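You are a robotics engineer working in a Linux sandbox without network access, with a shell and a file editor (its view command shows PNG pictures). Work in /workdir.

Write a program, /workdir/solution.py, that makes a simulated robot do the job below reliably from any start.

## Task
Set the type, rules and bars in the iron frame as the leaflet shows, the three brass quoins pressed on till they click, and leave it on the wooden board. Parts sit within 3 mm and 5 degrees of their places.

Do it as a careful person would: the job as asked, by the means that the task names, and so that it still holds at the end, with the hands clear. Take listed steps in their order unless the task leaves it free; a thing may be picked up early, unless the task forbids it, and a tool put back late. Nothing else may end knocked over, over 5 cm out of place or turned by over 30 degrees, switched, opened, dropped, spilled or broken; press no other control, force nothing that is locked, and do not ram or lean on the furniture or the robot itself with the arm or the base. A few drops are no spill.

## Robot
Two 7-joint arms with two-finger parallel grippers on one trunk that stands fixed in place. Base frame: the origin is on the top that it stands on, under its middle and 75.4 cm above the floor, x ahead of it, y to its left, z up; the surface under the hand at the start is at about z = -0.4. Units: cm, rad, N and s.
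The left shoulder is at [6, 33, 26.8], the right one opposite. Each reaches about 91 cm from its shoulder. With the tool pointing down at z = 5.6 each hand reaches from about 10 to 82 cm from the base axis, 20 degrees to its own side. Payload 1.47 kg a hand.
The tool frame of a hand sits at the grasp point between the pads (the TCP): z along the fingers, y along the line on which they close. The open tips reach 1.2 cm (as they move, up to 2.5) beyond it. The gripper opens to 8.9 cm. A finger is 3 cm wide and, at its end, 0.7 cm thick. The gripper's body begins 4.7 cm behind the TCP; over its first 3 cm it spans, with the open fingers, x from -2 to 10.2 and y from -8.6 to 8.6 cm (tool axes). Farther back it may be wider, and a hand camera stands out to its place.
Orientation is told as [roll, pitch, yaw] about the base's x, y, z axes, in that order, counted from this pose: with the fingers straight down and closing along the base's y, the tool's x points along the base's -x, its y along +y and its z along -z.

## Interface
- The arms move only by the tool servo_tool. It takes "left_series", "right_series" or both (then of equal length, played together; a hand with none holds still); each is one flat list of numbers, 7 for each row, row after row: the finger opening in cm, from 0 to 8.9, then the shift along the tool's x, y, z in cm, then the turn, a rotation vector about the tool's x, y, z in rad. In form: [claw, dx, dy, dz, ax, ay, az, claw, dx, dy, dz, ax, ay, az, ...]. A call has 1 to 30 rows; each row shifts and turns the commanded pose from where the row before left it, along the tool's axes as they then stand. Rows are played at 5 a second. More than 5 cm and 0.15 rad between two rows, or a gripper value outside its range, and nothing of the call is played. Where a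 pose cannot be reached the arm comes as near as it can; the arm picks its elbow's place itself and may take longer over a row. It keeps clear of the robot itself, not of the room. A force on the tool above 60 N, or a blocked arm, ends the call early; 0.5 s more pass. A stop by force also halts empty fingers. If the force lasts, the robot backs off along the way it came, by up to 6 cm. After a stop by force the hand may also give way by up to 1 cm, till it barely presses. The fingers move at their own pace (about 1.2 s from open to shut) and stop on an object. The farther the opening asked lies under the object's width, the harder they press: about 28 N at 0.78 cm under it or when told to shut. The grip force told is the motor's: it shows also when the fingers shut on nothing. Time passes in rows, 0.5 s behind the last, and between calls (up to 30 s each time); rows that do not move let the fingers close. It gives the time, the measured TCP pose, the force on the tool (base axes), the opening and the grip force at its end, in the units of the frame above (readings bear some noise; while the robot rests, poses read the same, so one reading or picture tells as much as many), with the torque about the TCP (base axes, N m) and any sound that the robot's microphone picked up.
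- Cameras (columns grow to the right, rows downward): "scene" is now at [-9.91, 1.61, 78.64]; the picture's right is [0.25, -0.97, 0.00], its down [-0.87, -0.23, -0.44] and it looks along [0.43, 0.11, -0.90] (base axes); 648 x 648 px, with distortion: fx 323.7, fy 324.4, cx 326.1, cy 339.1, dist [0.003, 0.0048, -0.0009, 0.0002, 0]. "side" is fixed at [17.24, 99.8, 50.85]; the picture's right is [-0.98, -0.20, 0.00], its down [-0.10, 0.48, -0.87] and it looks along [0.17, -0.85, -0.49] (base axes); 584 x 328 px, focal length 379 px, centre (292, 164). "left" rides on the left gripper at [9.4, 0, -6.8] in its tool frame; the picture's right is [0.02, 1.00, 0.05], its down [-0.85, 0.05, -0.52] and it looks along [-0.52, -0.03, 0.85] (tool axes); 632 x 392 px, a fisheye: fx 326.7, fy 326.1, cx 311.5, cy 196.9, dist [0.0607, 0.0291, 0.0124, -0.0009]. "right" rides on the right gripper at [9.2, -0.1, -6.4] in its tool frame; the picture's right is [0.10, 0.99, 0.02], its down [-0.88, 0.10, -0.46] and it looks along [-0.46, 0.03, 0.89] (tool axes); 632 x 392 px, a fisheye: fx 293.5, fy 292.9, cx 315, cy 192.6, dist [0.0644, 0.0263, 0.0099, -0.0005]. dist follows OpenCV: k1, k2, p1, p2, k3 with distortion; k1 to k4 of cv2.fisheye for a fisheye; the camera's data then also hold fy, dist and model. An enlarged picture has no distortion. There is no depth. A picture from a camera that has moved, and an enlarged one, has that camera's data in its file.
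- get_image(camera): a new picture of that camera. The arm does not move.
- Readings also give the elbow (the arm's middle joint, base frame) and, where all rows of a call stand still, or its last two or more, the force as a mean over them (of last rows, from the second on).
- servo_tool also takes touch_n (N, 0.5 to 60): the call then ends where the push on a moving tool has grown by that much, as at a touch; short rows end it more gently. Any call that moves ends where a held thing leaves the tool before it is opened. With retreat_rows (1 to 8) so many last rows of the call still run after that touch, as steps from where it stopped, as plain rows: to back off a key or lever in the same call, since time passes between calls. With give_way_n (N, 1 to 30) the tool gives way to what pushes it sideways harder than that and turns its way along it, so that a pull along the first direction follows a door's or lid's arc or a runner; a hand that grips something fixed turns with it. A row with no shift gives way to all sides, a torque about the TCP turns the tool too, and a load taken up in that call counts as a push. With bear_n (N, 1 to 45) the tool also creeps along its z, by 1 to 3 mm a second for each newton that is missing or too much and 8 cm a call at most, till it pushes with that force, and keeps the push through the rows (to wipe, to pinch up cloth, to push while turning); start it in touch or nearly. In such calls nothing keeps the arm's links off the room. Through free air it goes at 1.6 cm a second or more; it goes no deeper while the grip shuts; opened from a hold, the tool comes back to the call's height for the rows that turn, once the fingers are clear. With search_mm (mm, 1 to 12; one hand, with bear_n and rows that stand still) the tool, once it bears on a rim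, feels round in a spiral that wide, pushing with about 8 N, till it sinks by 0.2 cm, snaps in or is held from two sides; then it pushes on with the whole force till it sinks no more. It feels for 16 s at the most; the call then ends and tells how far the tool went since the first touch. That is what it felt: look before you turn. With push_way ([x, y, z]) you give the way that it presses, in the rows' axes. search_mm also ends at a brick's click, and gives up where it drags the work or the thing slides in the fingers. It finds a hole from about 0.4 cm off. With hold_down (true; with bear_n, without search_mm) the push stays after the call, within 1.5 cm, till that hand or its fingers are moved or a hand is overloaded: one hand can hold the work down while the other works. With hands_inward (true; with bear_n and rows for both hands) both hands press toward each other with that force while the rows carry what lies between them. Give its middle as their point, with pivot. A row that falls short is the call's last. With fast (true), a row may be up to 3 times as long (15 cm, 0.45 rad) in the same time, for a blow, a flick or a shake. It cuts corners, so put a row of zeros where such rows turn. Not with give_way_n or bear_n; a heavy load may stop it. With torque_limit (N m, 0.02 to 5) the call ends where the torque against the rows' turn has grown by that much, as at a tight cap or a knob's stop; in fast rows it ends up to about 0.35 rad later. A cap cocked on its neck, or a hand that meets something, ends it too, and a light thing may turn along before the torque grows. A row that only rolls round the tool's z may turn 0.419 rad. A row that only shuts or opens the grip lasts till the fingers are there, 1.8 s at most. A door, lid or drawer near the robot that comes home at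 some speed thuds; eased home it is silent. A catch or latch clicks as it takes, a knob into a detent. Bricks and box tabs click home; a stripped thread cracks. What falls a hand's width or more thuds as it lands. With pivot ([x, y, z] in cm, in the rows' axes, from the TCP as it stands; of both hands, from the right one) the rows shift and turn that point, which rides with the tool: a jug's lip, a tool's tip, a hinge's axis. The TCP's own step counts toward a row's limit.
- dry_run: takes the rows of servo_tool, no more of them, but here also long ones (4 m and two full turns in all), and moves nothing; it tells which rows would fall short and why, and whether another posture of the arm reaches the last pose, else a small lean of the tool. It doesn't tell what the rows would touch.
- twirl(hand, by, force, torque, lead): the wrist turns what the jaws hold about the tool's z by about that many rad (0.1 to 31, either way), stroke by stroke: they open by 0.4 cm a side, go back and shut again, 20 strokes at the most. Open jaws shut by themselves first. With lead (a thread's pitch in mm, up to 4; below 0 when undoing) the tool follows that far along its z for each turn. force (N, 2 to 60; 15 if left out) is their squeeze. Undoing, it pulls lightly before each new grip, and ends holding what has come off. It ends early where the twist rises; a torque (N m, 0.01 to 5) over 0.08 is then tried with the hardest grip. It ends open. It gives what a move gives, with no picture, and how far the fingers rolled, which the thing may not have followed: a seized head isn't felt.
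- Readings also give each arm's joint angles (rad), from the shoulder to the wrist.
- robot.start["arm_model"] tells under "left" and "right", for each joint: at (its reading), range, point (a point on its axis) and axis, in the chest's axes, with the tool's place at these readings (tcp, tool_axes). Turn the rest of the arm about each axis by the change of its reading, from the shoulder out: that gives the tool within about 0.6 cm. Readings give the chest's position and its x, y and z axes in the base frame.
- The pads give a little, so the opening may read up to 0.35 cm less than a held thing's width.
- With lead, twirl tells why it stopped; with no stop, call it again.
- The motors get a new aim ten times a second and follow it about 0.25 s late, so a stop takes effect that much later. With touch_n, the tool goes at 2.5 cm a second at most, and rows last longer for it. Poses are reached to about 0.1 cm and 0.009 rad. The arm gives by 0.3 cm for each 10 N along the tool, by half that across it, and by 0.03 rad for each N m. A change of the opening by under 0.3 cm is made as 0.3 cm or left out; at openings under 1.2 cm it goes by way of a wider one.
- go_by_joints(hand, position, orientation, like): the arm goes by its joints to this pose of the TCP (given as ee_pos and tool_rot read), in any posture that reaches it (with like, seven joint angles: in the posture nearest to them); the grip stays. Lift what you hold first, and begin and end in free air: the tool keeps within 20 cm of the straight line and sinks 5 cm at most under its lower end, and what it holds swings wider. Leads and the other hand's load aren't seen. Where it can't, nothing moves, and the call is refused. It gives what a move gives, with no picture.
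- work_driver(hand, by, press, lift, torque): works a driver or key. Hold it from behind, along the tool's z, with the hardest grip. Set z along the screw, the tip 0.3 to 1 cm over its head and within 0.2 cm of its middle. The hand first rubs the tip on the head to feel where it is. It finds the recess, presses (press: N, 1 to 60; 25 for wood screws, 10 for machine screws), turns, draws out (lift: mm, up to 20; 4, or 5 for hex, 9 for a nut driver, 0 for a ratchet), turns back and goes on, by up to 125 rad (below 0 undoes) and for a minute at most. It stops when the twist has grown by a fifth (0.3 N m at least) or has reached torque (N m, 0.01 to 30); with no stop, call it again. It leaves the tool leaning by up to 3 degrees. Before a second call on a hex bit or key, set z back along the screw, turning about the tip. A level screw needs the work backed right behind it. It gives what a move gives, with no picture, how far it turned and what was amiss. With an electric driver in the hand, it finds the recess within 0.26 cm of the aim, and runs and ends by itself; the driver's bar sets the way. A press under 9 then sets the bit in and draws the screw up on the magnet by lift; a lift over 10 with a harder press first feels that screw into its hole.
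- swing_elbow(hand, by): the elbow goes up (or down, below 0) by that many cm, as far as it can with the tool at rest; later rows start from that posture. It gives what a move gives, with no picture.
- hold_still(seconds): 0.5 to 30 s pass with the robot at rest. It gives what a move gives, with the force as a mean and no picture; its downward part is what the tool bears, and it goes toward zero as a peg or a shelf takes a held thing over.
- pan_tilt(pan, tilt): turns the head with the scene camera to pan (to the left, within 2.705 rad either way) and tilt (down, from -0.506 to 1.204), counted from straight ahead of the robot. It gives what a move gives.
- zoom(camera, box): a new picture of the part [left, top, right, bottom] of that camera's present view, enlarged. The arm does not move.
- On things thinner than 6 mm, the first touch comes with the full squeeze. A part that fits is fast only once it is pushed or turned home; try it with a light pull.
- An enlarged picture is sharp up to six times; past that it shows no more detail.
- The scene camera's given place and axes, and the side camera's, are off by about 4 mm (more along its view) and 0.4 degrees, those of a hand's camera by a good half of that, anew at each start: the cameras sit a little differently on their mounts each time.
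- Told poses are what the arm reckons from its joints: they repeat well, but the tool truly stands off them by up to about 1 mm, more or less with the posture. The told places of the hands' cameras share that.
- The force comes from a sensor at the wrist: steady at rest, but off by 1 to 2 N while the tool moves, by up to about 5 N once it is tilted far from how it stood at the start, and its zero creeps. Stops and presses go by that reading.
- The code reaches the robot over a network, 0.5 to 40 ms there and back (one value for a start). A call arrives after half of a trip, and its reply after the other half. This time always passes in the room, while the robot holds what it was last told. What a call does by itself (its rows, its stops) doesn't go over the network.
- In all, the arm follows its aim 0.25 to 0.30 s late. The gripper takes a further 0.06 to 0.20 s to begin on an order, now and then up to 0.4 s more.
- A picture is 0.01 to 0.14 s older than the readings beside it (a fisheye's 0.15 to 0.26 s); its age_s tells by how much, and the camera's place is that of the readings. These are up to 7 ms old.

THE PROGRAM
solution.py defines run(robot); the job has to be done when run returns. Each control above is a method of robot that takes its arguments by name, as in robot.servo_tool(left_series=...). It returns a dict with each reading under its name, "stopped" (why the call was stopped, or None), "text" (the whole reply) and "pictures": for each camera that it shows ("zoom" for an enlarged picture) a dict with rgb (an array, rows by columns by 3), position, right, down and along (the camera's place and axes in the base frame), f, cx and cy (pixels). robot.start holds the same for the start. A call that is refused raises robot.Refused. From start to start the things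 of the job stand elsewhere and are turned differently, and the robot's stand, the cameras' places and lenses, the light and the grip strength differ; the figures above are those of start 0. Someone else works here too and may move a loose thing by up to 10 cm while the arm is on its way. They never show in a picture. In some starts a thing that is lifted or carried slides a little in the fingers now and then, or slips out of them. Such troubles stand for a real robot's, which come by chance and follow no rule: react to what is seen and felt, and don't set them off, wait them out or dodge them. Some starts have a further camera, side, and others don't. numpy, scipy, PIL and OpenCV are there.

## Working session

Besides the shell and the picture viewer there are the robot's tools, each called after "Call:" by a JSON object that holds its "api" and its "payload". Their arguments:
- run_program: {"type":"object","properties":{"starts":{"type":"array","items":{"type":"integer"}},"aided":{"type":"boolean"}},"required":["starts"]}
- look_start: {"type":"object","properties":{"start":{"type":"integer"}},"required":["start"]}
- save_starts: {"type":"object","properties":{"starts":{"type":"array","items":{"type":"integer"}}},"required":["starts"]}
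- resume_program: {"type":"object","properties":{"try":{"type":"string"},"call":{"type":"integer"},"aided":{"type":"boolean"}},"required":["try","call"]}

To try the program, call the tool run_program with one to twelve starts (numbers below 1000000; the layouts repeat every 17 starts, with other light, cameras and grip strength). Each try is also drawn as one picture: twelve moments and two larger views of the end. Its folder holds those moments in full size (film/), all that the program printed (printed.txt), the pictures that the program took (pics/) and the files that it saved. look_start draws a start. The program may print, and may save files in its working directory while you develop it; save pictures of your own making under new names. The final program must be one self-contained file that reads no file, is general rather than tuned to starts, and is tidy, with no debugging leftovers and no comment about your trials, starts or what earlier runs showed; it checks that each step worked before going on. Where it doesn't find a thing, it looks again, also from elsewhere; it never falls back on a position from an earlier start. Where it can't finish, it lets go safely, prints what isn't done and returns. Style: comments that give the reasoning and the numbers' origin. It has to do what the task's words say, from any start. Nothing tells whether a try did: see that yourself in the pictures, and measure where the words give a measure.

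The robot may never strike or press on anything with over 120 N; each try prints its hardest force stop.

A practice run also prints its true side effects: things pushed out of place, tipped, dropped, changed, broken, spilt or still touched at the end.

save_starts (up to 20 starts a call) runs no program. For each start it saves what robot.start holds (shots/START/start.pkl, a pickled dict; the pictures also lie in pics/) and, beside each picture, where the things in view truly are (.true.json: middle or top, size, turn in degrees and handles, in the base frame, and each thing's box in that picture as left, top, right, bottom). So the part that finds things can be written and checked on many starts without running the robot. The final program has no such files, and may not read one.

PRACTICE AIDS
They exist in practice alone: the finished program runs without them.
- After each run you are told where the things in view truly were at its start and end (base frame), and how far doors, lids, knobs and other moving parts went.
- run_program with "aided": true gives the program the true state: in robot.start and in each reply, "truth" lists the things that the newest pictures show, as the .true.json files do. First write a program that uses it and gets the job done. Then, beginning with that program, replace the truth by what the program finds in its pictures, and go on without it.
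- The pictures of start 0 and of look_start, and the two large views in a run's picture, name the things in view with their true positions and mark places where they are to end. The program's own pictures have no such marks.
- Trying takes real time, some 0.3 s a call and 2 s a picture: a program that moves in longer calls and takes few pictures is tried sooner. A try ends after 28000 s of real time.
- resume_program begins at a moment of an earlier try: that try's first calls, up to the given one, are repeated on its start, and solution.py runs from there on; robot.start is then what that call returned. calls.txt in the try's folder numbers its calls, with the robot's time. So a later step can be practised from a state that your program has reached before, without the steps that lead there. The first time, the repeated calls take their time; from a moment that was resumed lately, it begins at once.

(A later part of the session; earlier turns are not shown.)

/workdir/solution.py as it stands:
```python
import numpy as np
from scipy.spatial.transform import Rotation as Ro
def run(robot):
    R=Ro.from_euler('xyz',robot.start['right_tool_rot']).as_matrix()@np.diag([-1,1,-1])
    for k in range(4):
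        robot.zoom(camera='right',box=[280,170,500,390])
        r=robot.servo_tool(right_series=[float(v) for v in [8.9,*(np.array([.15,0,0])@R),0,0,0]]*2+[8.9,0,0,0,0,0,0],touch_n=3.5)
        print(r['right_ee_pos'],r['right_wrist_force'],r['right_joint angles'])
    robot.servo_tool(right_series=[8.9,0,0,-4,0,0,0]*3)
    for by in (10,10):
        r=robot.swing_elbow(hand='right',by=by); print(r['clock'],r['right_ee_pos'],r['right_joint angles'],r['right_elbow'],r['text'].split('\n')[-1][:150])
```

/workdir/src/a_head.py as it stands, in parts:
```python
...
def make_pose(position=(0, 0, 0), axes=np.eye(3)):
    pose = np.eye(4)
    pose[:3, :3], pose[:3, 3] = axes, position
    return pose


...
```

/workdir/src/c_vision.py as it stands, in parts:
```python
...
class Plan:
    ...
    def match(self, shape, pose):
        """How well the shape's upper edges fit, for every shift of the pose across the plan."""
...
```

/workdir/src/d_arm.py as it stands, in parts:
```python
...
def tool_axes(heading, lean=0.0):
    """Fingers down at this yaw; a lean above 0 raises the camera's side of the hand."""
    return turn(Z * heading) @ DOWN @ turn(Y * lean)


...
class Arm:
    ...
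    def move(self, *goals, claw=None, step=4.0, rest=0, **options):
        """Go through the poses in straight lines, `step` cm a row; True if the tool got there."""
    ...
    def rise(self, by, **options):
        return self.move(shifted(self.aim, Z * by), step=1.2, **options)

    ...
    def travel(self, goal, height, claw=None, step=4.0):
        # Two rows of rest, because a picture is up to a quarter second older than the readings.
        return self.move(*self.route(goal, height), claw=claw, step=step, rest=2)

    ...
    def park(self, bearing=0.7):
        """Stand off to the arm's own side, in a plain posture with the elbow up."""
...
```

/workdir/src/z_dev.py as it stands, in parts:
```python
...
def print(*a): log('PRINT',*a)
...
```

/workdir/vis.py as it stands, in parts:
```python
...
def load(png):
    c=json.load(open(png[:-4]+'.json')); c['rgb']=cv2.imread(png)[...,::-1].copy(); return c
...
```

```bash
cd /workdir && cat src/f_job.py src/z_dev.py
```

```text
# ---------------------------------------------------------------- the job

SQUEEZE = 0.8       # so far under a part's width the jaws press with their full 28 N
RELEASE = 0.36      # just over the least change of the opening that the jaws make
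TOUCH = 3.5         # clear of the force reading's 2 N of error, a third of what shifts the frame
CLEAR = 4.0         # over the board; the tallest part stands 3.6 cm high in the frame
HOMEWARD = (-X, Y)  # the ways to the red corner, in the frame's axes

Grasp = namedtuple("Grasp", "arm pose width opening goal")


def holds(part):
    """Ways to take a part from above: what speaks against each, the tool's pose, the width."""
    box = part.box()
    if part.kind == "quoin":
        radius, shoulder = QUOIN_PROFILE[3]
        sides = [(heading, 2 * radius, 0) for heading in np.arange(12) * PI / 6]
        tips = box.foot + shoulder + 0.25
    else:
        length, width, _ = part.shape.size
        sides = [(yaw_of(part.pose) + k * PI / 2, (width, length)[k % 2], 1 if length < 5 else 3)
                 for k in range(0, 4, 1 if length < 5 else 2)]
        # The fingers find no room beside a bar at its place, so they take only its top.
        tips = box.top - 0.65 if "bar" in part.kind else box.foot + 0.55
    for heading, width, play in sides:
        for lean in (0, 0.25, -0.25, 0.5, -0.5, 0.8):
            axes = tool_axes(heading, lean)
            for along in np.unique(np.linspace(-play, play, 5)):
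                pad = (*box.middle[:2], tips + FINGER_HALF * abs(np.sin(lean)) + 0.6 * np.cos(lean))
                position = pad + turn(Z * heading) @ X * along - axes[:, 2] * (tip_reach(width) - 0.6)
                yield 3 * abs(lean) + 0.5 * abs(along), make_pose(position, axes), width


class Job(Bench):
    """Sets the parts one after the other."""

    # -- taking a part

    def choose_grasp(self, part, goals, tried):
        """The best grasp from which the part can be brought to one of the goals."""
        middle = part.box().middle
        solids = self.solids(middle, 14, part) + self.fixtures
        if part.box().foot < self.level - BOARD_THICK / 2:
            solids.append(Box(self.board, (*-BOARD_HALF, -BOARD_THICK), (*BOARD_HALF, 0)))
        beside = [box for box in solids if box.distance(middle) < 8]
        options = []
        for drawback, pose, width in holds(part):
            room = least_gap(finger_boxes(pose, width), beside)
            opening = width + min(room, 1.2)    # half of the room on either face of a finger
            if room < 0.3 or least_gap(palm_boxes(pose, opening), solids) < 0.5:
                continue
            for arm, goal in itertools.product(self.arms, goals):
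                end = goal @ inverse(part.pose) @ pose
                cost = drawback + 3 * max(0, 0.9 - room) + arm.effort(pose, end)
                options.append((cost, end, Grasp(arm, pose, width, opening, goal)))
        for _, end, grasp in sorted(options, key=lambda option: option[0]):
            if self.reaches(grasp.arm, grasp.pose, tried) and self.reaches(grasp.arm, end, tried):
                return grasp
        raise Trouble(f"no hand can get at the {part.kind}")

    def reaches(self, arm, pose, tried):
        """Whether the arm can come down to the pose; `tried` keeps the answers for like poses."""
        for other, earlier, answer in tried:
            distance, angle = mismatch(earlier, pose)
            if other is arm and distance < 1.2 and angle < 0.1:
                return answer
        self.make_way(arm)
        tried.append((arm, pose, arm.can_follow(arm.route(pose, pose[2, 3] + 6), 5)))
        return tried[-1][2]

    def take(self, part, goals):
        """Look at the part on the way down, till it stays where it is expected, and grip it."""
        tried, height = [], 6.0
        grasp = self.choose_grasp(part, goals, tried)
        for _ in range(6):
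            arm, last = grasp.arm, grasp
            self.make_way(arm)
            over = shifted(grasp.pose, Z * height)
            if not arm.travel(over, over[2, 3], grasp.opening):
                raise Trouble(f"the hand did not get over the {part.kind}")
            self.inspect(arm, part)
            grasp = self.choose_grasp(part, goals, tried)
            distance, angle = mismatch(last.pose, grasp.pose)
            same = grasp.arm is arm and distance < 1.5 and angle < 0.2
            if same and height < 6:
                break
            height = 3.0 if same else 6.0
        else:
            raise Trouble(f"the looks at the {part.kind} do not agree")
        if not arm.move(shifted(grasp.pose, Z * 2.6), grasp.pose, claw=grasp.opening, step=0.5,
                        touch_n=TOUCH):
            raise Trouble(f"the fingers met something on the way down to the {part.kind}")
        arm.grip(grasp.width - SQUEEZE)
        if not arm.holds(grasp.width):
            arm.grip(grasp.opening)
            raise Trouble(f"the fingers did not close on the {part.kind}")
        return grasp

    # -- bringing it to the frame

    def carry(self, grasp, part, goal):
        """Bring the part over the goal and look how it sits in the fingers; gives that pose."""
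        arm = grasp.arm
        hold = inverse(grasp.pose) @ part.pose
        hold[::2, 3] = (inverse(arm.pose) @ part.pose)[::2, 3]
        height = self.level + CLEAR + grasp.pose[2, 3] - part.box().foot
        over = goal @ inverse(hold)
        over[2, 3] = height
        self.loose.remove(part)
        if not arm.travel(over, height, step=2.5) or not arm.holds(grasp.width):
            raise Trouble(f"the {part.kind} did not come along")
        view, tool = arm.look(), arm.pose
        self.follow_frame(arm, view, [part.shape.box(tool @ hold, 0.2)])
        view.blocks = []        # the camera looks in between the pads
        # Between flat pads a part can only slide along them and turn about the closing line.
        # Depth and tilt show poorly, so they count only where they explain much more.
        flat = np.r_[np.c_[tool[:3, :2].T, np.zeros((2, 3))], [[0, 0, 0, *tool[:3, 2]]]]
        sliding = np.r_[flat, [[*tool[:3, 2], 0, 0, 0], [0, 0, 0, *tool[:3, 1]]]]
        fits = [(refine([view], part.shape, tool @ hold, flat), 0.1)]
        middle = part.shape.box(hold).middle
        for x, z, tilt in itertools.product((-.6, -.3, 0, .3, .6), (0, .4, .8), (-.3, -.15, 0, .15, .3)):
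            start = tool @ make_pose(middle + (x, 0, z), turn(Y * tilt)) @ shifted(hold, -middle)
            fits.append((refine([view], part.shape, start, sliding), 0.0))
        pose, score = best((fit, judge(view, part.shape, fit) + bonus) for fit, bonus in fits)
        log("    INHAND", round(judge(view, part.shape, fits[0][0]), 2), round(max(judge(view, part.shape, f) for f, _ in fits[1:]), 2))
        _rel((pose, score), view, part.shape, tool @ hold, 0)
        if score > LIKELY:
            seen = inverse(tool) @ pose
            slide = (part.shape.box(seen).middle - middle) * (1, 0, 1)
            tilt = Rotation.from_matrix(seen[:3, :3] @ hold[:3, :3].T).as_rotvec() * Y
            if np.linalg.norm(slide) > 0.25 or abs(tilt[1]) > 0.05:
                hold = make_pose(middle + slide, turn(tilt)) @ shifted(hold, -middle)
        return hold

    def berth(self, grasp, hold, shape, home):
        """Where to let a part down so that the fingers have room, and how far it can then slide.

        Gives the two poses of the tool.
        """
        tool = self.frame @ home @ inverse(hold)
        closing, across = sorted((self.frame[:3, :3] @ way for way in HOMEWARD),
                                 key=lambda way: -abs(way @ tool[:3, 1]))
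        solids = self.solids(tool[:3, 3], 10)

        def room(pose, fingers=True):
            boxes = finger_boxes(pose, grasp.width + RELEASE, grasp.width) if fingers else []
            return least_gap([shape.box(pose @ hold), *boxes], solids)

        if shape.stuff == "hardwood":
            return [shifted(tool, -0.6 * closing - 0.2 * across)] * 2
        _, back, aside = max((min(room(shifted(tool, -a * closing - b * across)), 0.22)
                              - 0.03 * (a + b), a, b)
                             for a in np.arange(1.5, 2.4, 0.05) for b in np.arange(0.25, 2.4, 0.1))
        down = shifted(tool, -back * closing - aside * across)
        return shifted(down, -0.15 * across), shifted(down, 0.22 * across)

    def set_down(self, grasp, part, home):
        arm = grasp.arm
        hold = self.carry(grasp, part, self.frame @ shifted(home, (0.8, -0.8, 0)))
        down, beside = self.berth(grasp, hold, part.shape, home)
        arm.move(shifted(down, Z * 3), step=1.5)
        arm.move(shifted(down, Z * 0.4), shifted(down, -Z * 0.3), step=(0.5, 0.15), touch_n=TOUCH)
        if part.shape.stuff != "hardwood":
            if abs(arm.pose[2, 3] - down[2, 3]) > 0.35:
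                raise Trouble(f"the {part.kind} did not come down to the frame's floor")
            arm.move(shifted(arm.aim, (beside - down)[:3, 3] + 0.06 * Z), step=0.15, touch_n=TOUCH)
        part.pose = resting(part.shape, (self.frame @ home)[:3, :3], *(arm.pose @ hold)[:2, 3],
                            arm.level + BED)
        self.loose.append(part)
        arm.grip(grasp.width + RELEASE)
        arm.move(shifted(arm.aim, Z * 3.5), step=1.0)

    # -- sliding it home

    def stroke(self, arm, part, place, way):
        """The tool's poses at the start and the end of a push with the inside of one finger.

        The hand is tipped so that the other finger passes over the type, and only
        the edge of the tip bears on the part, low enough not to topple it.
        """
        way = self.frame[:3, :3] @ way
        box, aside = part.box(), np.cross(way, Z)
        thick = box.half[np.argmax(abs(way @ box.axes))]
        askew = np.sort(abs(way @ box.axes))[1]
        lead = 0.3 + FINGER_HALF * askew
        length = lead + (apply(self.frame, place.pose[:3, 3]) - box.middle) @ way
        solids, options = self.solids(box.middle, 12, part), []
        for side, (high, tip), shift in itertools.product(
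                (-1, 1), ((0.55, 0.31), (0.9, 0.26), (1.25, 0.2)), (0, .4, -.4, .8, -.8, 1.2, -1.2)):
            axes = turn(aside * tip) @ tool_axes(np.arctan2(-side * way[0], side * way[1]))
            edge = np.r_[box.middle[:2], box.foot + high] - way * (thick + lead) + aside * shift
            start = make_pose(edge - axes @ (0, -side * WIDE / 2, tip_reach(WIDE)), axes)
            room = min(least_gap(finger_boxes(shifted(start, way * gone), WIDE), solids)
                       for gone in (0, max(0, length - 0.3)))
            options.append((0.2 * (high + abs(shift)) - 5 * min(room, 0.25) + arm.effort(start), start))
        start = min(options, key=lambda option: option[0])[1]
        return start, shifted(start, way * (length + 0.12))

    def offsets(self, part, place):
        """How far a part in the frame still has to go along the two ways home, and its twist."""
        pose = inverse(self.frame) @ part.pose
        twist = wrap(yaw_of(pose) - yaw_of(place.pose), part.shape.period)
        return np.array(HOMEWARD) @ (place.pose - pose)[:3, 3], twist

    def slide_home(self, arm, part, place):
        way = HOMEWARD[np.argmax(self.offsets(part, place)[0])]
        over = shifted(self.stroke(arm, part, place, way)[0], Z * 3.5)
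        arm.travel(over, over[2, 3], WIDE)
        for pushes in range(6):
            view = arm.look()
            self.follow_frame(arm, view)
            if not (self.measure(arm, view, part, 0.4) or self.measure(arm, view, part, 2)):
                raise Trouble(f"the {part.kind} is not where it was put")
            gaps, twist = self.offsets(part, place)
            log("    GAPS", part.kind, gaps.round(2), np.degrees(twist).round(1))
            if gaps.max() < (0.2 if pushes else 0.05) and abs(twist) < 0.04:
                return
            way = HOMEWARD[np.argmax(gaps)]
            start, end = self.stroke(arm, part, place, way)
            if not (arm.move(*arm.route(shifted(start, Z * 2.4), start[2, 3] + 3.5))
                    and arm.move(start, step=0.5, touch_n=TOUCH)):
                raise Trouble(f"the finger did not get behind the {part.kind}")
            forward = self.frame[:3, :3] @ way
            arm.move(shifted(end, -0.4 * forward), end, step=(0.35, 0.15), touch_n=TOUCH)
            short = (end - arm.pose)[:3, 3] @ forward - 0.12
            part.pose = shifted(part.pose, forward * (gaps.max() - max(short, 0)))
            back = shifted(arm.aim, -0.3 * forward)
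            arm.move(back, shifted(back, Z * 3.5), step=1.5, rest=2)
        raise Trouble(f"the {part.kind} does not go home")

    # -- locking up

    def put_on_pin(self, grasp, part, home):
        """The hole takes the pin from 1.5 mm off, so tries 2 mm apart leave no gap."""
        arm = grasp.arm
        hold = self.carry(grasp, part, self.frame @ home)
        seat = self.frame @ home @ inverse(hold)
        tries = [0.2 * np.array([i + j / 2, j * 0.87, 0]) for i in range(-2, 3) for j in range(-2, 3)]
        arm.move(shifted(seat, Z * 3), step=1.5)
        for offset in sorted(tries, key=np.linalg.norm)[:19]:
            arm.move(shifted(seat, offset + Z * 1.9), step=1.0)
            arm.move(shifted(seat, offset - Z * 0.2), step=0.2, touch_n=TOUCH)
            log("    QUOIN", offset.round(2), round(arm.pose[2, 3] - seat[2, 3], 2))
            if not arm.holds(grasp.width):
                raise Trouble("the quoin left the fingers")
            if arm.pose[2, 3] - seat[2, 3] < 0.55:
                arm.grip(grasp.width + 0.6)
                arm.rise(2.5)
                return
            arm.rise(0.6)
        raise Trouble("the quoin does not find its pin")

    def press_home(self, arm, place):
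        """The pads cannot pass on enough force, so the shut fingertips press on the knob."""
        knob = apply(self.frame @ place.pose, Z * (place.shape.size[2] + tip_reach(0)))
        knob = make_pose(knob, tool_axes(heading_of(arm.aim)))
        arm.travel(shifted(knob, Z * 1.2), knob[2, 3] + 1.2, 0)
        arm.grip(0)
        if arm.move(shifted(knob, -Z * 0.4), step=0.15, touch_n=TOUCH):
            raise Trouble("the quoin is not on its pin")
        z0 = arm.pose[2, 3] - knob[2, 3]
        arm.press(48)
        arm.rise(0.5)
        arm.move(shifted(knob, -Z * 0.4), step=0.15, touch_n=TOUCH)
        log("    PRESS", round(z0, 2), round(arm.pose[2, 3] - knob[2, 3], 2), arm.clicks)
        arm.rise(3)

    def set_part(self, place):
        parts = [part for part in self.loose if part.kind == place.kind]
        if not parts:
            raise Trouble(f"the {place.kind} is nowhere to be seen")
        part = min(parts, key=lambda p: mismatch(p.pose, self.frame)[0])
        period = place.shape.period or PI / 3
        homes = [place.pose @ flat_pose(0, 0, 0, yaw) for yaw in np.arange(0, 6, period)]
        grasp = self.take(part, [self.frame @ home for home in homes])
        home = inverse(self.frame) @ grasp.goal
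        if place.kind == "quoin":
            self.put_on_pin(grasp, part, home)
            self.press_home(grasp.arm, place)
            self.set.append(place)
        else:
            self.set_down(grasp, part, home)
            self.slide_home(grasp.arm, part, place)
            self.loose.remove(part)
            self.set.append(Part(part.kind, inverse(self.frame) @ part.pose))

    def let_go(self):
        for arm in self.arms:
            arm.grip(arm.opening + 0.6)
            arm.rise(max(0, self.level + 10 - arm.aim[2, 3]))
            arm.grip(WIDE)


def run(robot):
    job = Job(robot)
    job.get_ready()
    troubles = 0
    for place in PLACES:
        while troubles < 4:
            try:
                log("=====", place.kind)
                job.set_part(place)
                break
            except Trouble as trouble:
                troubles += 1 + 9 * ("nowhere" in str(trouble))
                print(trouble)
                job.let_go()
                min(job.arms, key=lambda a: a.aim[2, 3]).look()
                if troubles < 4:
                    job.survey(job.head_views())
    job.head_views()


# ======== development logging (not part of the final program)
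import time as _t, builtins as _b, pickle as _p, traceback as _tb
_N=[0]
def log(*a):
    with open('log.txt','a') as f: _b.print(*a,file=f)
def print(*a): log('PRINT',*a)
def P(p):
    if p is None: return None
    return '(%.2f %.2f %.2f y%.1f t%.0f)'%(*p[:3,3],np.degrees(yaw_of(p)),np.degrees(np.arccos(np.clip(p[2,2],-1,1))))
def _name(shape): return [k for k,v in SHAPES.items() if v is shape][0]
class Spy:
    def __init__(s,r): s._r=r; s.start=r.start; s.Refused=r.Refused
    def __getattr__(s,n):
        f=getattr(s._r,n)
        def g(**k):
            _N[0]+=1
            try: r=f(**k)
            except s._r.Refused as e: log('#%d'%_N[0],n,'REFUSED',e); raise
            hs=[h for h in('left','right') if h+'_series' in k or k.get('hand')==h]
            ex=[l[:170] for l in r['text'].split('\n') if not l.startswith(('left_','right_','chest','head ','clock','left joints','right joints'))]
            o={a:b for a,b in k.items() if 'series' not in a and a!='box'}
            if hs and n!='dry_run':
                for h in hs: log('#%d'%_N[0],r['clock'],h[0].upper(),r[h+'_ee_pos'],np.degrees(r[h+'_tool_rot']).round().astype(int).tolist(),'F',r[h+'_wrist_force'],'w',r[h+'_grip_width'],r[h+'_gripper_force'],'J',np.round(r[h+'_joint angles'],1)[[0,2,6]].tolist(),o or '',ex or '')
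            else: log('#%d'%_N[0],n,o or '',ex if n=='dry_run' else '')
            for pic in r.get('pictures',{}).values(): pic['call']=_N[0]
            return r
        return g
def _wrap(owner,name,say):
    f=owner[name] if isinstance(owner,dict) else getattr(owner,name)
    def g(*a,**k):
        t=_t.process_time(); r=f(*a,**k); m=say(r,*a,**k)
        if m: log('   ',name,m,'%.1fs'%(_t.process_time()-t))
        return r
    if isinstance(owner,dict): owner[name]=g
    else: setattr(owner,name,g)
def _rel(r,view,shape,pose,*a,**k):
    with open('fits.pkl','ab') as f: _p.dump((view.picture.get('call'),view.eye,view.axes,_name(shape),pose,r[0],r[1]),f)
    if a[0]==3: return
    return '%s %s %.2f d%.2f'%(_name(shape),P(r[0]),r[1],np.linalg.norm((r[0]-pose)[:3,3]))
_wrap(globals(),'relocate',_rel)
_wrap(globals(),'calibrate',lambda r,views,p:'%s %s %s %s'%(r[0][:3].round(2),np.degrees(r[0][3:]).round(2),P(r[1]),[('%.2f'%judge(v,SHAPES['frame'],r[1]),(refine([v],SHAPES['frame'],r[1],ANY_HEIGHT)-r[1])[:3,3].round(2).tolist()) for v in views]))
_wrap(Bench,'discover',lambda r,s,*a:'missing %s'%list(s.missing().elements()))
_wrap(Bench,'survey',lambda r,s,*a:' '.join(p.kind+P(p.pose) for p in s.loose))
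_wrap(Job,'choose_grasp',lambda r,s,p,*a:'%s h%.0f tilt%.0f w%.1f o%.2f %s'%(r.arm.name,np.degrees(heading_of(r.pose)),np.degrees(np.arcsin(r.pose[2,0])),r.width,r.opening,P(p.pose)))
_wrap(Job,'carry',lambda r,s,g,p,*a:'slid %s %s'%((r-inverse(g.pose)@p.pose)[:3,3].round(2),np.degrees(mismatch(r,inverse(g.pose)@p.pose)[1]).round(1)))
_sp=Job.set_part
def _set_part(s,*a):
    st={k:v for k,v in s.__dict__.items() if k in('frame','board','level','head_error')}
    st.update(loose=[(p.kind,p.pose) for p in s.loose],set=[(p.kind,p.pose) for p in s.set],arms=[{k:({a:b for a,b in v.items() if a!='pictures'} if k=='reply' else v) for k,v in m.__dict__.items() if k in('reply','aim','claw','clicks','camera_error','level','wrist_sense')} for m in s.arms])
    with open('state.pkl','ab') as f: _p.dump((_N[0],st),f)
    return _sp(s,*a)
Job.set_part=_set_part
_run=run
def run(robot):
    t=_t.time()
    try: _run(Spy(robot))
    except Exception: log(_tb.format_exc()); _b.print('CRASH',_tb.format_exc()[-400:])
    log('real',round(_t.time()-t),'cpu',round(_t.process_time()))
```

```bash
cd /workdir; cat ed.py b.sh tr.py fv.py fc.py t4.py; ls runs
```

```text
import glob
def sub(f,a,b):
    f=glob.glob(f'/workdir/src/{f}_*.py')[0]
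    s=open(f).read(); assert s.count(a)==1,(f,a,s.count(a)); open(f,'w').write(s.replace(a,b))
def span(f,a,b,new):
    """replace from a up to (not including) b"""
    f=glob.glob(f'/workdir/src/{f}_*.py')[0]
    s=open(f).read(); assert s.count(a)==1,(f,a,s.count(a)); i=s.index(a); j=s.index(b,i) if b else len(s)
    open(f,'w').write(s[:i]+new+s[j:])
cat src/[a-y]_*.py src/z_dev.py > solution.py && python3 -m py_compile solution.py
import sys,glob,re
for d in sorted(glob.glob(f'runs/{sys.argv[1]}*')):
    L=open(d+'/log.txt').read().split('\n'); print('##',d[5:],L[-2]); pic=None; rel=[]
    for i,l in enumerate(L):
        m=re.match(r'#(\d+) get_image',l)
        if m: pic=m.group(1); rel=[]
        m=re.match(r' +relocate (\w+ ?\w*) (\(.*\)|None) ([\d.]+)',l)
        if m: rel.append(m.group(1)[:2]+m.group(3)[1:])
        if l.startswith('PRINT') or 'Trouble:' in l or 'Error' in l: print('  ',l.replace('PRINT ','')[:90],'@',pic,' '.join(rel[-4:]))
"""fv.py RUN call[,call..] [k] [cols]: draw the fits of those picture calls"""
from vis import *
import sys,re,os
from mont import mont
def picmap(run):
    calls=[int(m.group(1)) for l in open(run+'/log.txt') for m in [re.match(r'#(\d+) (get_image|zoom) \{',l)] if m]
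    files=[f for f in sorted(glob.glob(run+'/pics/*.png'),key=lambda f:int(os.path.basename(f).split('_')[0])) if '/000_' not in f]
    return dict(zip(calls[::-1],files[::-1]))
def fits(run):
    o=[]
    with open(run+'/fits.pkl','rb') as f:
        try:
            while 1: o.append(pickle.load(f))
        except EOFError: pass
    return o
def getview(run,c):
    v=View(load(picmap(run)[c])); F=[f for f in fits(run) if f[0]==c]
    if F: v.eye,v.axes=F[0][1:3]
    return v,F
def rundir(r): return glob.glob(f'/workdir/runs/{r}*')[0] if '_' not in r else '/workdir/runs/'+r.replace('_','_start')
if __name__=='__main__':
    run=rundir(sys.argv[1]); k=float(sys.argv[3]) if len(sys.argv)>3 else 1; ims=[]
    for c in map(int,sys.argv[2].split(',')):
        v,F=getview(run,abs(c)); ims.append(draw(v,[(f[3],f[5],f[6]) for f in F if c>0],k))
    mont(ims,'v/a.png',min(len(ims),int(sys.argv[4]) if len(sys.argv)>4 else 2))
import sys; sys.path.insert(0,'/workdir')
from fv import *
run=rundir(sys.argv[1]); ims=[]
for c in map(int,sys.argv[2].split(',')):
    v,F=getview(run,abs(c)); ims.append(draw(v,[(f[3],f[5],f[6]) for f in F if f[3]!='frame' and c>0],1.5)[130:,290:680])
mont(ims,'v/a.png',4)
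import pickle,time,glob
for f in sorted(glob.glob('src/[a-y]_*.py')): exec(open(f).read())
from truths import truth
def nm(t): return {'star ornament':'star','wooden rule':'rule','iron frame':'frame'}.get(t['name'],t['name'][-1].upper())
Arm.park=lambda *a:None
class R:
    Refused=KeyError
    def dry_run(s,**k): assert len(list(k.values())[0])<=210; return {'text':''}
def setup(s):
    r=R(); r.start=pickle.load(open(f'shots/{s}/start.pkl','rb')); j=Job(r)
    for t in truth(s):
        if 'centre' not in t: continue
        p=flat_pose(*t['centre'][:2],t['foot_top_z'][0],np.radians(t['yaw']))
        if nm(t)=='frame': j.frame=p; j.level=p[2,3]
        else: j.loose.append(Part(nm(t),p))
    j.board=j.frame@flat_pose(0,2,0)
    j.fixtures=[Box(j.board @ make_pose((0, 16.5, 0), turn(-X * 0.25)), (-27, 0, -2), (27, 9, 32)),Box(np.eye(4), (-9, -3, 7), (7, 3, 30)), Box(np.eye(4), (-7, -5.5, -2), (5.5, 5.5, 9))]
    for a in j.arms: a.fixtures=j.fixtures; a.level=j.level
    return j
if __name__=='__main__':
  for s in range(17):
    j=setup(s); o=[]; t0=time.time()
    for place in PLACES:
        ps=[p for p in j.loose if p.kind==place.kind]
        if not ps: ps=[Part(place.kind,j.frame@flat_pose(45,0,0))]; j.loose+=ps
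        part=min(ps,key=lambda p:mismatch(p.pose,j.frame)[0])
        homes=[place.pose@flat_pose(0,0,0,y) for y in np.arange(0,6,place.shape.period or PI/3)]
        try:
            g=j.choose_grasp(part,[j.frame@h for h in homes],[])
            if g.opening-g.width<.7 or abs(g.pose[2,0])>.1: o.append('%s:%.2f/%.0f'%(part.kind,g.opening-g.width,np.degrees(np.arcsin(g.pose[2,0]))))
            j.loose.remove(part)
            if s==0 and part.kind!='quoin':
                hold=inverse(g.pose)@part.pose; d,b=j.berth(g,hold,part.shape,inverse(j.frame)@g.goal)
                part.pose=d@hold; g0=j.offsets(part,place)[0]; part.pose=b@hold; gaps=j.offsets(part,place)[0]
                st,en=j.stroke(g.arm,part,place,HOMEWARD[np.argmax(gaps)])
                print(part.kind,g.width,g0.round(2),gaps.round(2),'tip',np.degrees(np.arcsin(st[2,1])).round(),round(least_gap(finger_boxes(st,WIDE),j.solids(st[:3,3],15)),2))
        except Trouble as e: o.append('FAIL '+part.kind); j.loose.remove(part)
        j.set.append(place)
    print(s,round(time.time()-t0),' '.join(o))
002_start14
004_start14
005_start3
006_start0
006_start1
006_start10
006_start12
006_start16
006_start2
006_start4
006_start5
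006_start7
006_start8
007_start8
008_start7
009_start7
010_start7
011_start7
012_start7
013_start7
014_start102
014_start103
014_start104
014_start108
014_start114
014_start115
015_start103
```

View /workdir/start0/pics/000_scene.png

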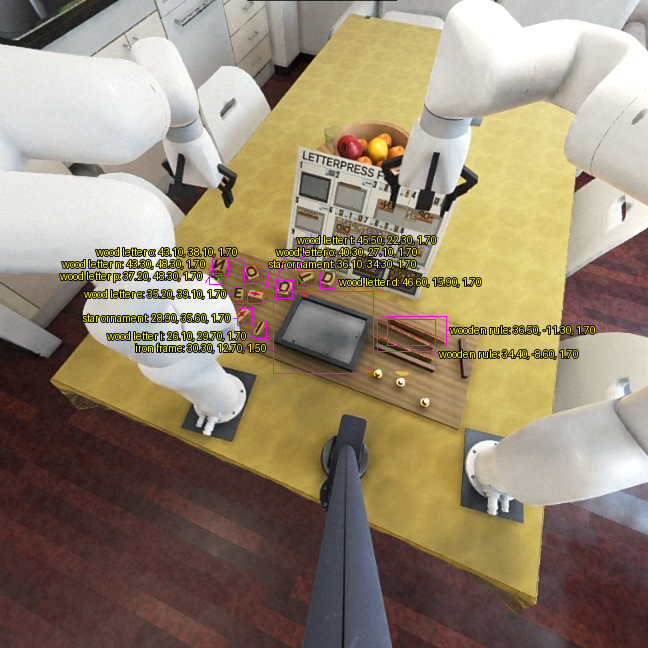

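```bash
cd /workdir && python3 tr.py 014; ls runs/014_start102 runs/014_start102/film | head -40; cat vis.py mont.py truths.py t6.py
```

```text
## 014_start102 real 507 cpu 118
   no hand can get at the rule @ 39 fr.85 fr.34 fr.49 fr.34
   no hand can get at the rule @ 72 fr.85 fr.35 fr.50 fr.35
   no hand can get at the rule @ 108 fr.85 fr.34 fr.50 fr.33
   no hand can get at the rule @ 136 fr.85 fr.36 fr.50 fr.34
## 014_start103 real 562 cpu 124
   the rule is not where it was put @ 69 fr.59 ru.17 ru.48
   the rule did not come down to the frame's floor @ 127 fr.64
   no hand can get at the rule @ 142 fr.55 fr.36 fr.44 fr.36
   no hand can get at the rule @ 166 fr.57 fr.36 fr.44 fr.36
## 014_start104 real 189 cpu 41
   TypeError: unsupported operand type(s) for -: 'NoneType' and 'float' @ 56 fr.53
## 014_start108 real 747 cpu 108
   the rule did not come down to the frame's floor @ 231 fr.75
   no hand can get at the rule @ 246 fr.80 fr.33 fr.45 fr.30
   no hand can get at the rule @ 258 fr.79 fr.32 fr.45 fr.30
   no hand can get at the rule @ 270 fr.80 fr.33 fr.45 fr.29
## 014_start114 real 747 cpu 113
   the N did not come along @ 95 N.70 N.30
   the finger did not get behind the O @ 208 fr.77 O.88
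   the fingers met something on the way down to the O @ 233 O.79
   the finger did not get behind the star @ 293 fr.71 st.84
## 014_start115 real 267 cpu 46
   <run_path>.Trouble: the views of the frame do not agree @ 87 
runs/014_start102:
calls.txt
film
film.png
fits.pkl
log.txt
pics
printed.txt
solution.py
state.pkl

runs/014_start102/film:
00_0s.png
01_23s.png
02_44s.png
03_64s.png
04_103s.png
05_123s.png
06_151s.png
07_193s.png
08_219s.png
09_269s.png
10_312s.png
11_341s.png
import glob,json,pickle,time
for f in ('a_head','b_shapes','c_vision'): exec(open(f'/workdir/src/{f}.py').read())
def load(png):
    c=json.load(open(png[:-4]+'.json')); c['rgb']=cv2.imread(png)[...,::-1].copy(); return c
def draw(view,items,k=1,crop=None):
    im=cv2.resize(np.ascontiguousarray(view.picture['rgb']),None,fx=k,fy=k,interpolation=cv2.INTER_CUBIC)
    for it in items:
        sh=SHAPES[it[0]] if isinstance(it[0],str) else it[0]
        P,_,m=sh.edges(it[1],view.eye); s=view.sees(P)
        for q,mm in zip(((view.project(P)+.5)*k-.5)[s],m[s]): cv2.circle(im,tuple(np.rint(q*8).astype(int)),6 if k>1 else 2,(0,255,255) if mm else (0,255,0),-1,cv2.LINE_AA,3)
        if len(it)>2: cv2.putText(im,f'{it[0][:2]}{it[2]:.2f}',tuple(np.clip(view.project(it[1][:3,3])*k+(-20,28),-999,9999).astype(int)),0,.42,(0,0,255),1)
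    return im
import sys
from PIL import Image
def mont(files,out,cols,scale=1):
    ims=[Image.open(f).convert('RGB') if isinstance(f,str) else Image.fromarray(f) for f in files]
    w=max(i.width for i in ims);h=max(i.height for i in ims)
    rows=(len(ims)+cols-1)//cols
    W=Image.new('RGB',(w*cols,h*rows))
    for k,i in enumerate(ims): W.paste(i,(w*(k%cols),h*(k//cols)))
    if scale!=1: W=W.resize((int(W.width*scale),int(W.height*scale)),Image.LANCZOS)
    W.save(out)
if __name__=='__main__':
    mont(sys.argv[4:],sys.argv[1],int(sys.argv[2]),float(sys.argv[3]))
import json,os,numpy as np
def truth(s):
    T={}
    for c in ['scene','left','right','side']:
        f=f'shots/{s}/pics/000_{c}.true.json'
        if os.path.exists(f):
            for t in json.load(open(f))['things']:
                T[(t['name'],tuple(t.get('centre',t.get('top'))))]=t
    return [T[k] for k in sorted(T)]
if __name__=='__main__':
    S=sorted((int(s) for s in os.listdir('shots')),key=lambda s:(s%17,s))
    sizes=set()
    for s in S:
        T=truth(s); fr=T[0]; b=[t for t in T if 'top' in t][0]
        for t in T: sizes.add((t['name'],tuple(t['size']),t.get('tilt')))
        off=[(t['name'][-2:],t['centre'][:2],t['yaw'],round(float(np.hypot(t['centre'][0]-6,t['centre'][1]-33)),1)) for t in T if 'centre' in t and t['foot_top_z'][0]<fr['foot_top_z'][0]-.3]
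        print(s%17,s,len(T),fr['centre'],fr['yaw'],os.path.exists(f'shots/{s}/pics/000_side.png'),off)
    for x in sorted(sizes,key=str):print(x)
"""survey regression on saved head pictures"""
from t4 import *
from vis import load
import sys
def test(s,files,mids):
    j=setup(s); T=j.loose; j.loose=[]; j.hand_views=lambda:[]
    views=[(View(load(f)),[(x,m+y) for x in (12,38) for y in (-11,11)],13) for f,m in zip(files,mids)]
    t0=time.time(); j.survey(views); bad=[];err=[]
    for p in j.loose:
        if p.kind in TYPE:
            d=[np.linalg.norm((p.pose-t.pose)[:2,3]) for t in T if t.kind==p.kind and abs(wrap(yaw_of(p.pose)-yaw_of(t.pose),p.shape.period))<.1]
            if min(d,default=9)>1.2: bad.append((p.kind,p.pose[:2,3].round().tolist()))
            else: err.append(min(d))
    print(s,round(time.time()-t0),j.head_error.round(2),'missing',list(j.missing().elements()),'bad',bad,np.percentile(err,[50,100]).round(2),flush=True)
    return j,views
if __name__=='__main__':
    from vis import draw
    from mont import mont
    ims=[]
    for s in (0,1,2,4,5,7,8,10,12,16):
        j,v=test(s,[f'runs/006_start{s}/pics/00{k}_zoom.png' for k in (7,6,8)],(0,38,-38))
```

```bash
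cd /workdir && python3 -c "
import pickle,numpy as np
s=pickle.load(open('shots/0/start.pkl','rb'))
m=s['arm_model']
for h in m:
    print(h); 
    if isinstance(m[h],dict):
        for k,v in m[h].items(): print('  ',k,v)
    else: print(m[h])
print(s['text'])
"
```

```text
left
   at [-1.0383, -0.25674, 0.69028, 2.17992, 0.1768, 1.16693, 2.70631]
   range [[-3.05433, 3.05433], [-2.02458, 2.05949], [-3.05433, 3.05433], [-0.05236, 3.15905], [-3.05433, 3.05433], [-1.65806, 3.10669], [-3.05433, 3.05433]]
   point [[6.0, 33.0, 0.0], [6.0, 33.0, 0.0], [2.22, 26.59, 28.34], [7.09, 28.27, 29.37], [38.95, 41.55, 22.93], [38.95, 41.55, 22.93], [45.85, 44.75, 13.23]]
   axis [[0.0, 0.0, -1.0], [-0.8615, 0.5077, 0.0], [0.1289, 0.2188, -0.9672], [-0.3517, 0.9221, 0.1617], [-0.8342, -0.3871, 0.3928], [-0.4209, 0.9071, 0.0], [-0.0001, 0.0, 1.0]]
   slides [False, False, False, False, False, False, False]
   tcp [45.85, 44.75, -1.75]
   tool_axes [[-1.0, 0.0008, -0.0001], [0.0008, 1.0, 0.0], [0.0001, 0.0, -1.0]]
right
   at [0.4962, 0.08552, 0.15813, 1.64742, -0.01379, 1.40883, -2.48483]
   range [[-3.05433, 3.05433], [-2.02458, 2.05949], [-3.05433, 3.05433], [-0.05236, 3.15905], [-3.05433, 3.05433], [-1.65806, 3.10669], [-3.05433, 3.05433]]
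   point [[6.0, -33.0, 0.0], [6.0, -33.0, 0.0], [8.2, -31.81, 29.2], [12.35, -28.62, 28.75], [40.19, -7.33, 30.91], [40.19, -7.33, 30.91], [46.22, -2.69, 21.21]]
   axis [[0.0, 0.0, 1.0], [-0.476, 0.8794, 0.0], [0.0752, 0.0407, 0.9963], [-0.6081, 0.7937, 0.0135], [0.7822, 0.602, -0.1604], [-0.6099, 0.7925, -0.0001], [0.0008, 0.0004, -1.0]]
   slides [False, False, False, False, False, False, False]
   tcp [46.23, -2.68, 6.23]
   tool_axes [[-1.0, 0.0008, -0.0008], [0.0008, 1.0, 0.0004], [0.0008, 0.0004, -1.0]]
clock: 0.0
left_ee_pos: [45.84, 44.74, 25.07]
left_tool_rot: [0.0, 0.0, -0.002]
left_wrist_force: [0.0, 0.0, 0.0]
left_ft_torque: [0.0, 0.0, 0.0]
left_grip_width: 8.89
left_gripper_force: 0.0
left_joint angles: [-1.038, -0.257, 0.689, 2.18, 0.176, 1.168, 2.707]
left_elbow: [7.09, 28.29, 56.2]
right_ee_pos: [46.21, -2.68, 33.03]
right_tool_rot: [0.0, 0.0, -0.002]
right_wrist_force: [0.0, 0.0, 0.0]
right_ft_torque: [0.0, 0.0, 0.0]
right_grip_width: 8.89
right_gripper_force: 0.1
right_joint angles: [0.496, 0.086, 0.159, 1.648, -0.014, 1.408, -2.485]
right_elbow: [12.29, -28.6, 55.6]
chest position: [0.01, 0.02, 26.79]
chest axes: [[1.0, -0.0002, 0.0], [0.0002, 1.0, 0.0], [0.0, 0.0, 1.0]]
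head pan, tilt: [0.258, 1.11]
```

```bash
cd /workdir && for s in 108 114; do echo == $s; grep -E '^#[0-9]+ [0-9.]+ [LR] |=====' runs/014_start$s/log.txt | python3 -c "
import sys,re
last={}
for l in sys.stdin:
    if '=====' in l: print(l.strip()); continue
    m=re.match(r'#(\d+) \S+ (\w) (\[.*?\]) (\[.*?\]).* J (\[.*?\])',l)
    J=eval(m.group(5)); h=m.group(2)
    if h not in last or abs(J[1]-last[h][1])>0.25:
        p=eval(m.group(3)); sy=33 if h=='L' else -33
        print(m.group(1),h,[round(x) for x in p],'r%.0f'%((p[0]-6)**2+(p[1]-sy)**2)**.5,m.group(4),J); last[h]=J
"; done | head -70
```

```text
== 108
2 L [38, 37, 26] r33 [0, 0, 122] [-0.3, 0.1, -1.2]
5 R [38, -38, 26] r32 [0, 0, -99] [0.2, -0.3, -1.4]
13 L [23, 10, 18] r28 [0, 0, 21] [0.5, 0.4, -2.1]
18 L [21, 9, 13] r28 [0, 0, 75] [0.4, 0.7, -1.2]
22 L [27, 5, 17] r35 [0, 0, 165] [-0.1, 1.0, 0.2]
27 L [30, 54, 26] r32 [0, 0, 130] [-0.5, -0.1, -1.5]
28 R [24, 13, 18] r49 [0, 0, -51] [0.8, 0.4, -1.0]
35 R [29, 14, 10] r52 [0, 0, 165] [1.0, 0.1, 1.4]
42 R [30, -54, 26] r32 [0, 0, -130] [0.6, -0.9, -0.8]
43 L [30, 45, 26] r27 [-1, 0, -154] [-0.8, 0.2, -0.2]
===== rule
46 L [30, 54, 26] r32 [0, 0, 130] [-0.5, -0.2, -1.5]
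55 R [32, 10, 8] r50 [0, 0, -105] [1.6, -0.6, -0.5]
===== star
70 R [30, -54, 26] r32 [0, 0, -130] [0.8, -0.9, -0.7]
73 L [40, 15, 10] r38 [0, 0, 88] [0.1, 0.4, -1.2]
81 L [31, 16, 7] r30 [0, 0, 165] [-0.0, 0.7, 0.1]
88 L [32, 19, 6] r30 [-18, 0, 165] [-0.3, 1.0, 0.5]
===== N
95 L [43, 38, 9] r38 [0, 0, -116] [-0.7, 0.5, 0.9]
101 L [30, 15, 7] r30 [0, 0, -105] [-0.2, 1.0, 1.5]
111 L [31, 15, 4] r31 [18, 0, -105] [0.0, 0.7, 2.0]
===== E
124 L [15, 43, 10] r14 [0, -14, -90] [-0.7, -0.5, 0.8]
131 L [14, 43, 6] r13 [0, -14, -90] [-0.4, -1.0, 1.1]
133 L [14, 43, 3] r13 [0, -14, -90] [-0.4, -1.3, 1.1]
138 L [30, 11, 5] r33 [0, -14, 165] [2.3, -1.7, 0.9]
142 L [31, 13, 8] r32 [-17, 0, 164] [2.1, -1.3, 1.1]
145 L [31, 13, 4] r32 [-18, 0, 165] [2.4, -1.6, 1.1]
147 L [31, 15, 8] r31 [-18, 0, 165] [2.0, -1.2, 1.1]
===== P
160 L [28, 10, 4] r32 [0, 0, 76] [2.2, -1.5, -0.2]
===== O
===== star
200 L [25, 33, 10] r19 [0, 0, 165] [0.8, -1.0, 0.5]
204 L [25, 33, 4] r19 [0, 0, 165] [0.8, -1.3, 0.5]
209 L [28, 3, 4] r37 [0, 0, 165] [2.6, -1.7, 1.4]
===== rule
221 L [31, 54, 26] r32 [0, 0, 130] [1.0, -0.8, -0.5]
224 R [31, -10, 10] r34 [0, 0, -104] [1.9, -1.2, -0.1]
228 R [31, -10, 4] r34 [0, 0, -104] [2.3, -1.6, -0.2]
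244 R [38, -38, 26] r32 [0, 0, -99] [1.7, -0.8, -0.4]
===== rule
===== rule
===== rule
== 114
2 L [38, 38, 26] r32 [0, 0, 98] [0.6, -0.6, -1.2]
4 R [38, -38, 26] r32 [0, 0, -98] [0.4, -0.4, -1.3]
12 L [27, -7, 18] r45 [0, 0, 37] [1.2, -0.2, -1.4]
26 L [30, 54, 26] r32 [0, 0, 130] [0.8, -0.9, -0.7]
27 R [27, -3, 18] r36 [0, 0, -35] [1.0, -0.0, -1.6]
38 R [26, -7, 13] r33 [0, 0, 91] [0.6, 0.3, 2.4]
===== rule
42 R [41, -25, 10] r36 [0, 0, 89] [0.3, -0.1, 1.8]
50 R [35, -3, 8] r41 [0, 0, 91] [0.6, 0.2, 2.4]
===== star
65 R [30, -54, 26] r32 [0, 0, -130] [0.5, -0.9, -0.9]
68 L [30, 17, 10] r29 [0, 0, 12] [1.8, -1.3, -1.5]
76 L [33, 3, 7] r40 [0, 0, 1] [2.5, -1.6, -1.4]
===== N
89 L [30, 54, 26] r32 [0, 0, 130] [0.8, -0.9, -0.7]
===== N
119 L [41, 3, 10] r46 [0, 0, 43] [2.6, -1.7, -1.0]
===== E
145 L [3, 21, 10] r12 [0, -14, 60] [2.3, -0.5, 0.2]
152 L [3, 22, 6] r12 [0, -14, 60] [2.5, -0.9, 0.4]
154 L [3, 22, 3] r12 [0, -14, 59] [2.6, -1.3, 0.5]
156 L [33, -2, 8] r44 [0, -14, -180] [2.7, -1.6, 1.5]
===== P
```

View /workdir/runs/014_start114/film.png

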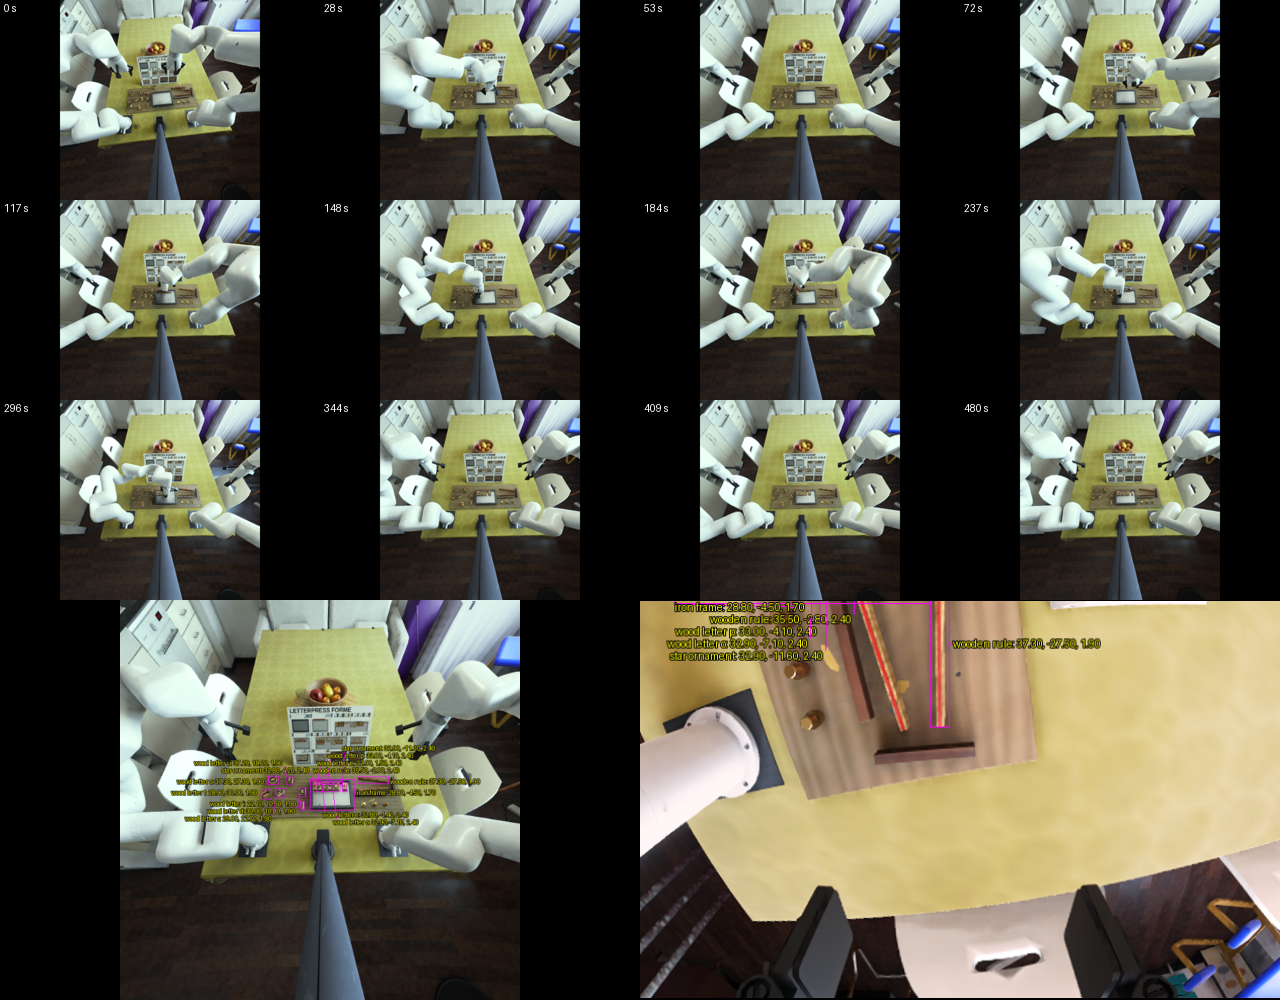

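```bash
cd /workdir && grep -h 'dry_run' runs/014*/log.txt | sed -E 's/^#[0-9]+ //; s/[0-9.]+/N/g' | sort | uniq -c | sort -rn | head -12 | cut -c1-420
cat > /tmp/exp.py <<'EOF'

def run(robot):
    a=Arm(robot,'left'); b=Arm(robot,'right'); b.park(); a.park()
    def say(t):
        ex=[l[:200] for l in a.reply['text'].split('\n') if not l.startswith(('left_','right_','chest','head ','clock','left joints','right joints'))]
        print(t,a.reply['clock'],a.reply['left_ee_pos'],np.round(a.reply['left_joint angles'],2).tolist(),ex)
    def joints(like):
        a.reply=robot.go_by_joints(hand='left',position=a.reply['left_ee_pos'],orientation=a.reply['left_tool_rot'],like=like); a.aim=a.pose
    for pos in ((30,11,12),(36,-4,10)):
        a.travel(make_pose(pos,tool_axes(2.9)),12); say('there')
        for d in (-1.0,-1.7):
            J=a.reply['left_joint angles']; joints([J[0]+J[2]-d,J[1],d,*J[3:]]); say('drift')
            a.reply=robot.swing_elbow(hand='left',by=15); say('swing')
        J=a.reply['left_joint angles']; joints([J[0]+J[2]+1.7,J[1],-1.7,*J[3:]]); say('drift')
        J=a.reply['left_joint angles']; joints([J[0]+J[2],0,0,J[3],0,J[5],J[6]]); say('reset')
        a.rise(-3); a.rise(3); say('updown')
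        a.move(rest=20); say('rest')
EOF
cat src/[a-y]_*.py /tmp/exp.py > solution.py
```

```text
    142 dry_run  ['every row is in reach']
      9 dry_run  ['left hand would fall short: row N, N (row N: joint N, N at its end (N is at the shoulder); short by N cm and N rad; no clear posture reaches the last pose from here; ']
      4 dry_run  ['left hand would fall short: row N, N (row N: joint N, N at its end (N is at the shoulder); short by N cm and N rad; another posture of the arm reaches the last pose)']
      2 dry_run  ['left hand would fall short: row N, N (row N: joint N, N at its end (N is at the shoulder); short by N cm and N rad; no clear posture reaches the last pose from here)']
      2 dry_run  ['left hand would fall short: row N, N (row N: joint N, N at its end (N is at the shoulder); short by N cm and N rad; another posture of the arm reaches the last pose']
      1 dry_run  ['left hand would fall short: row N, N (row N: joint N, N at its end (N is at the shoulder); short by N cm and N rad; no clear posture reaches the last pose from here;']
      1 dry_run  ['left hand would fall short: row N, N (row N: joint N, N at its end (N is at the shoulder); short by N cm and N rad; another posture of the arm reaches the last pos']
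      1 dry_run  ['left hand would fall short: row N, N (row N: joint N at its end (N is at the shoulder); short by N cm and N rad; no clear posture reaches the last pose from here; i']
      1 dry_run  ['left hand would fall short: row N (row N: joint N, N at its end (N is at the shoulder); short by N cm and N rad; another posture of the arm reaches the last pose)']
```

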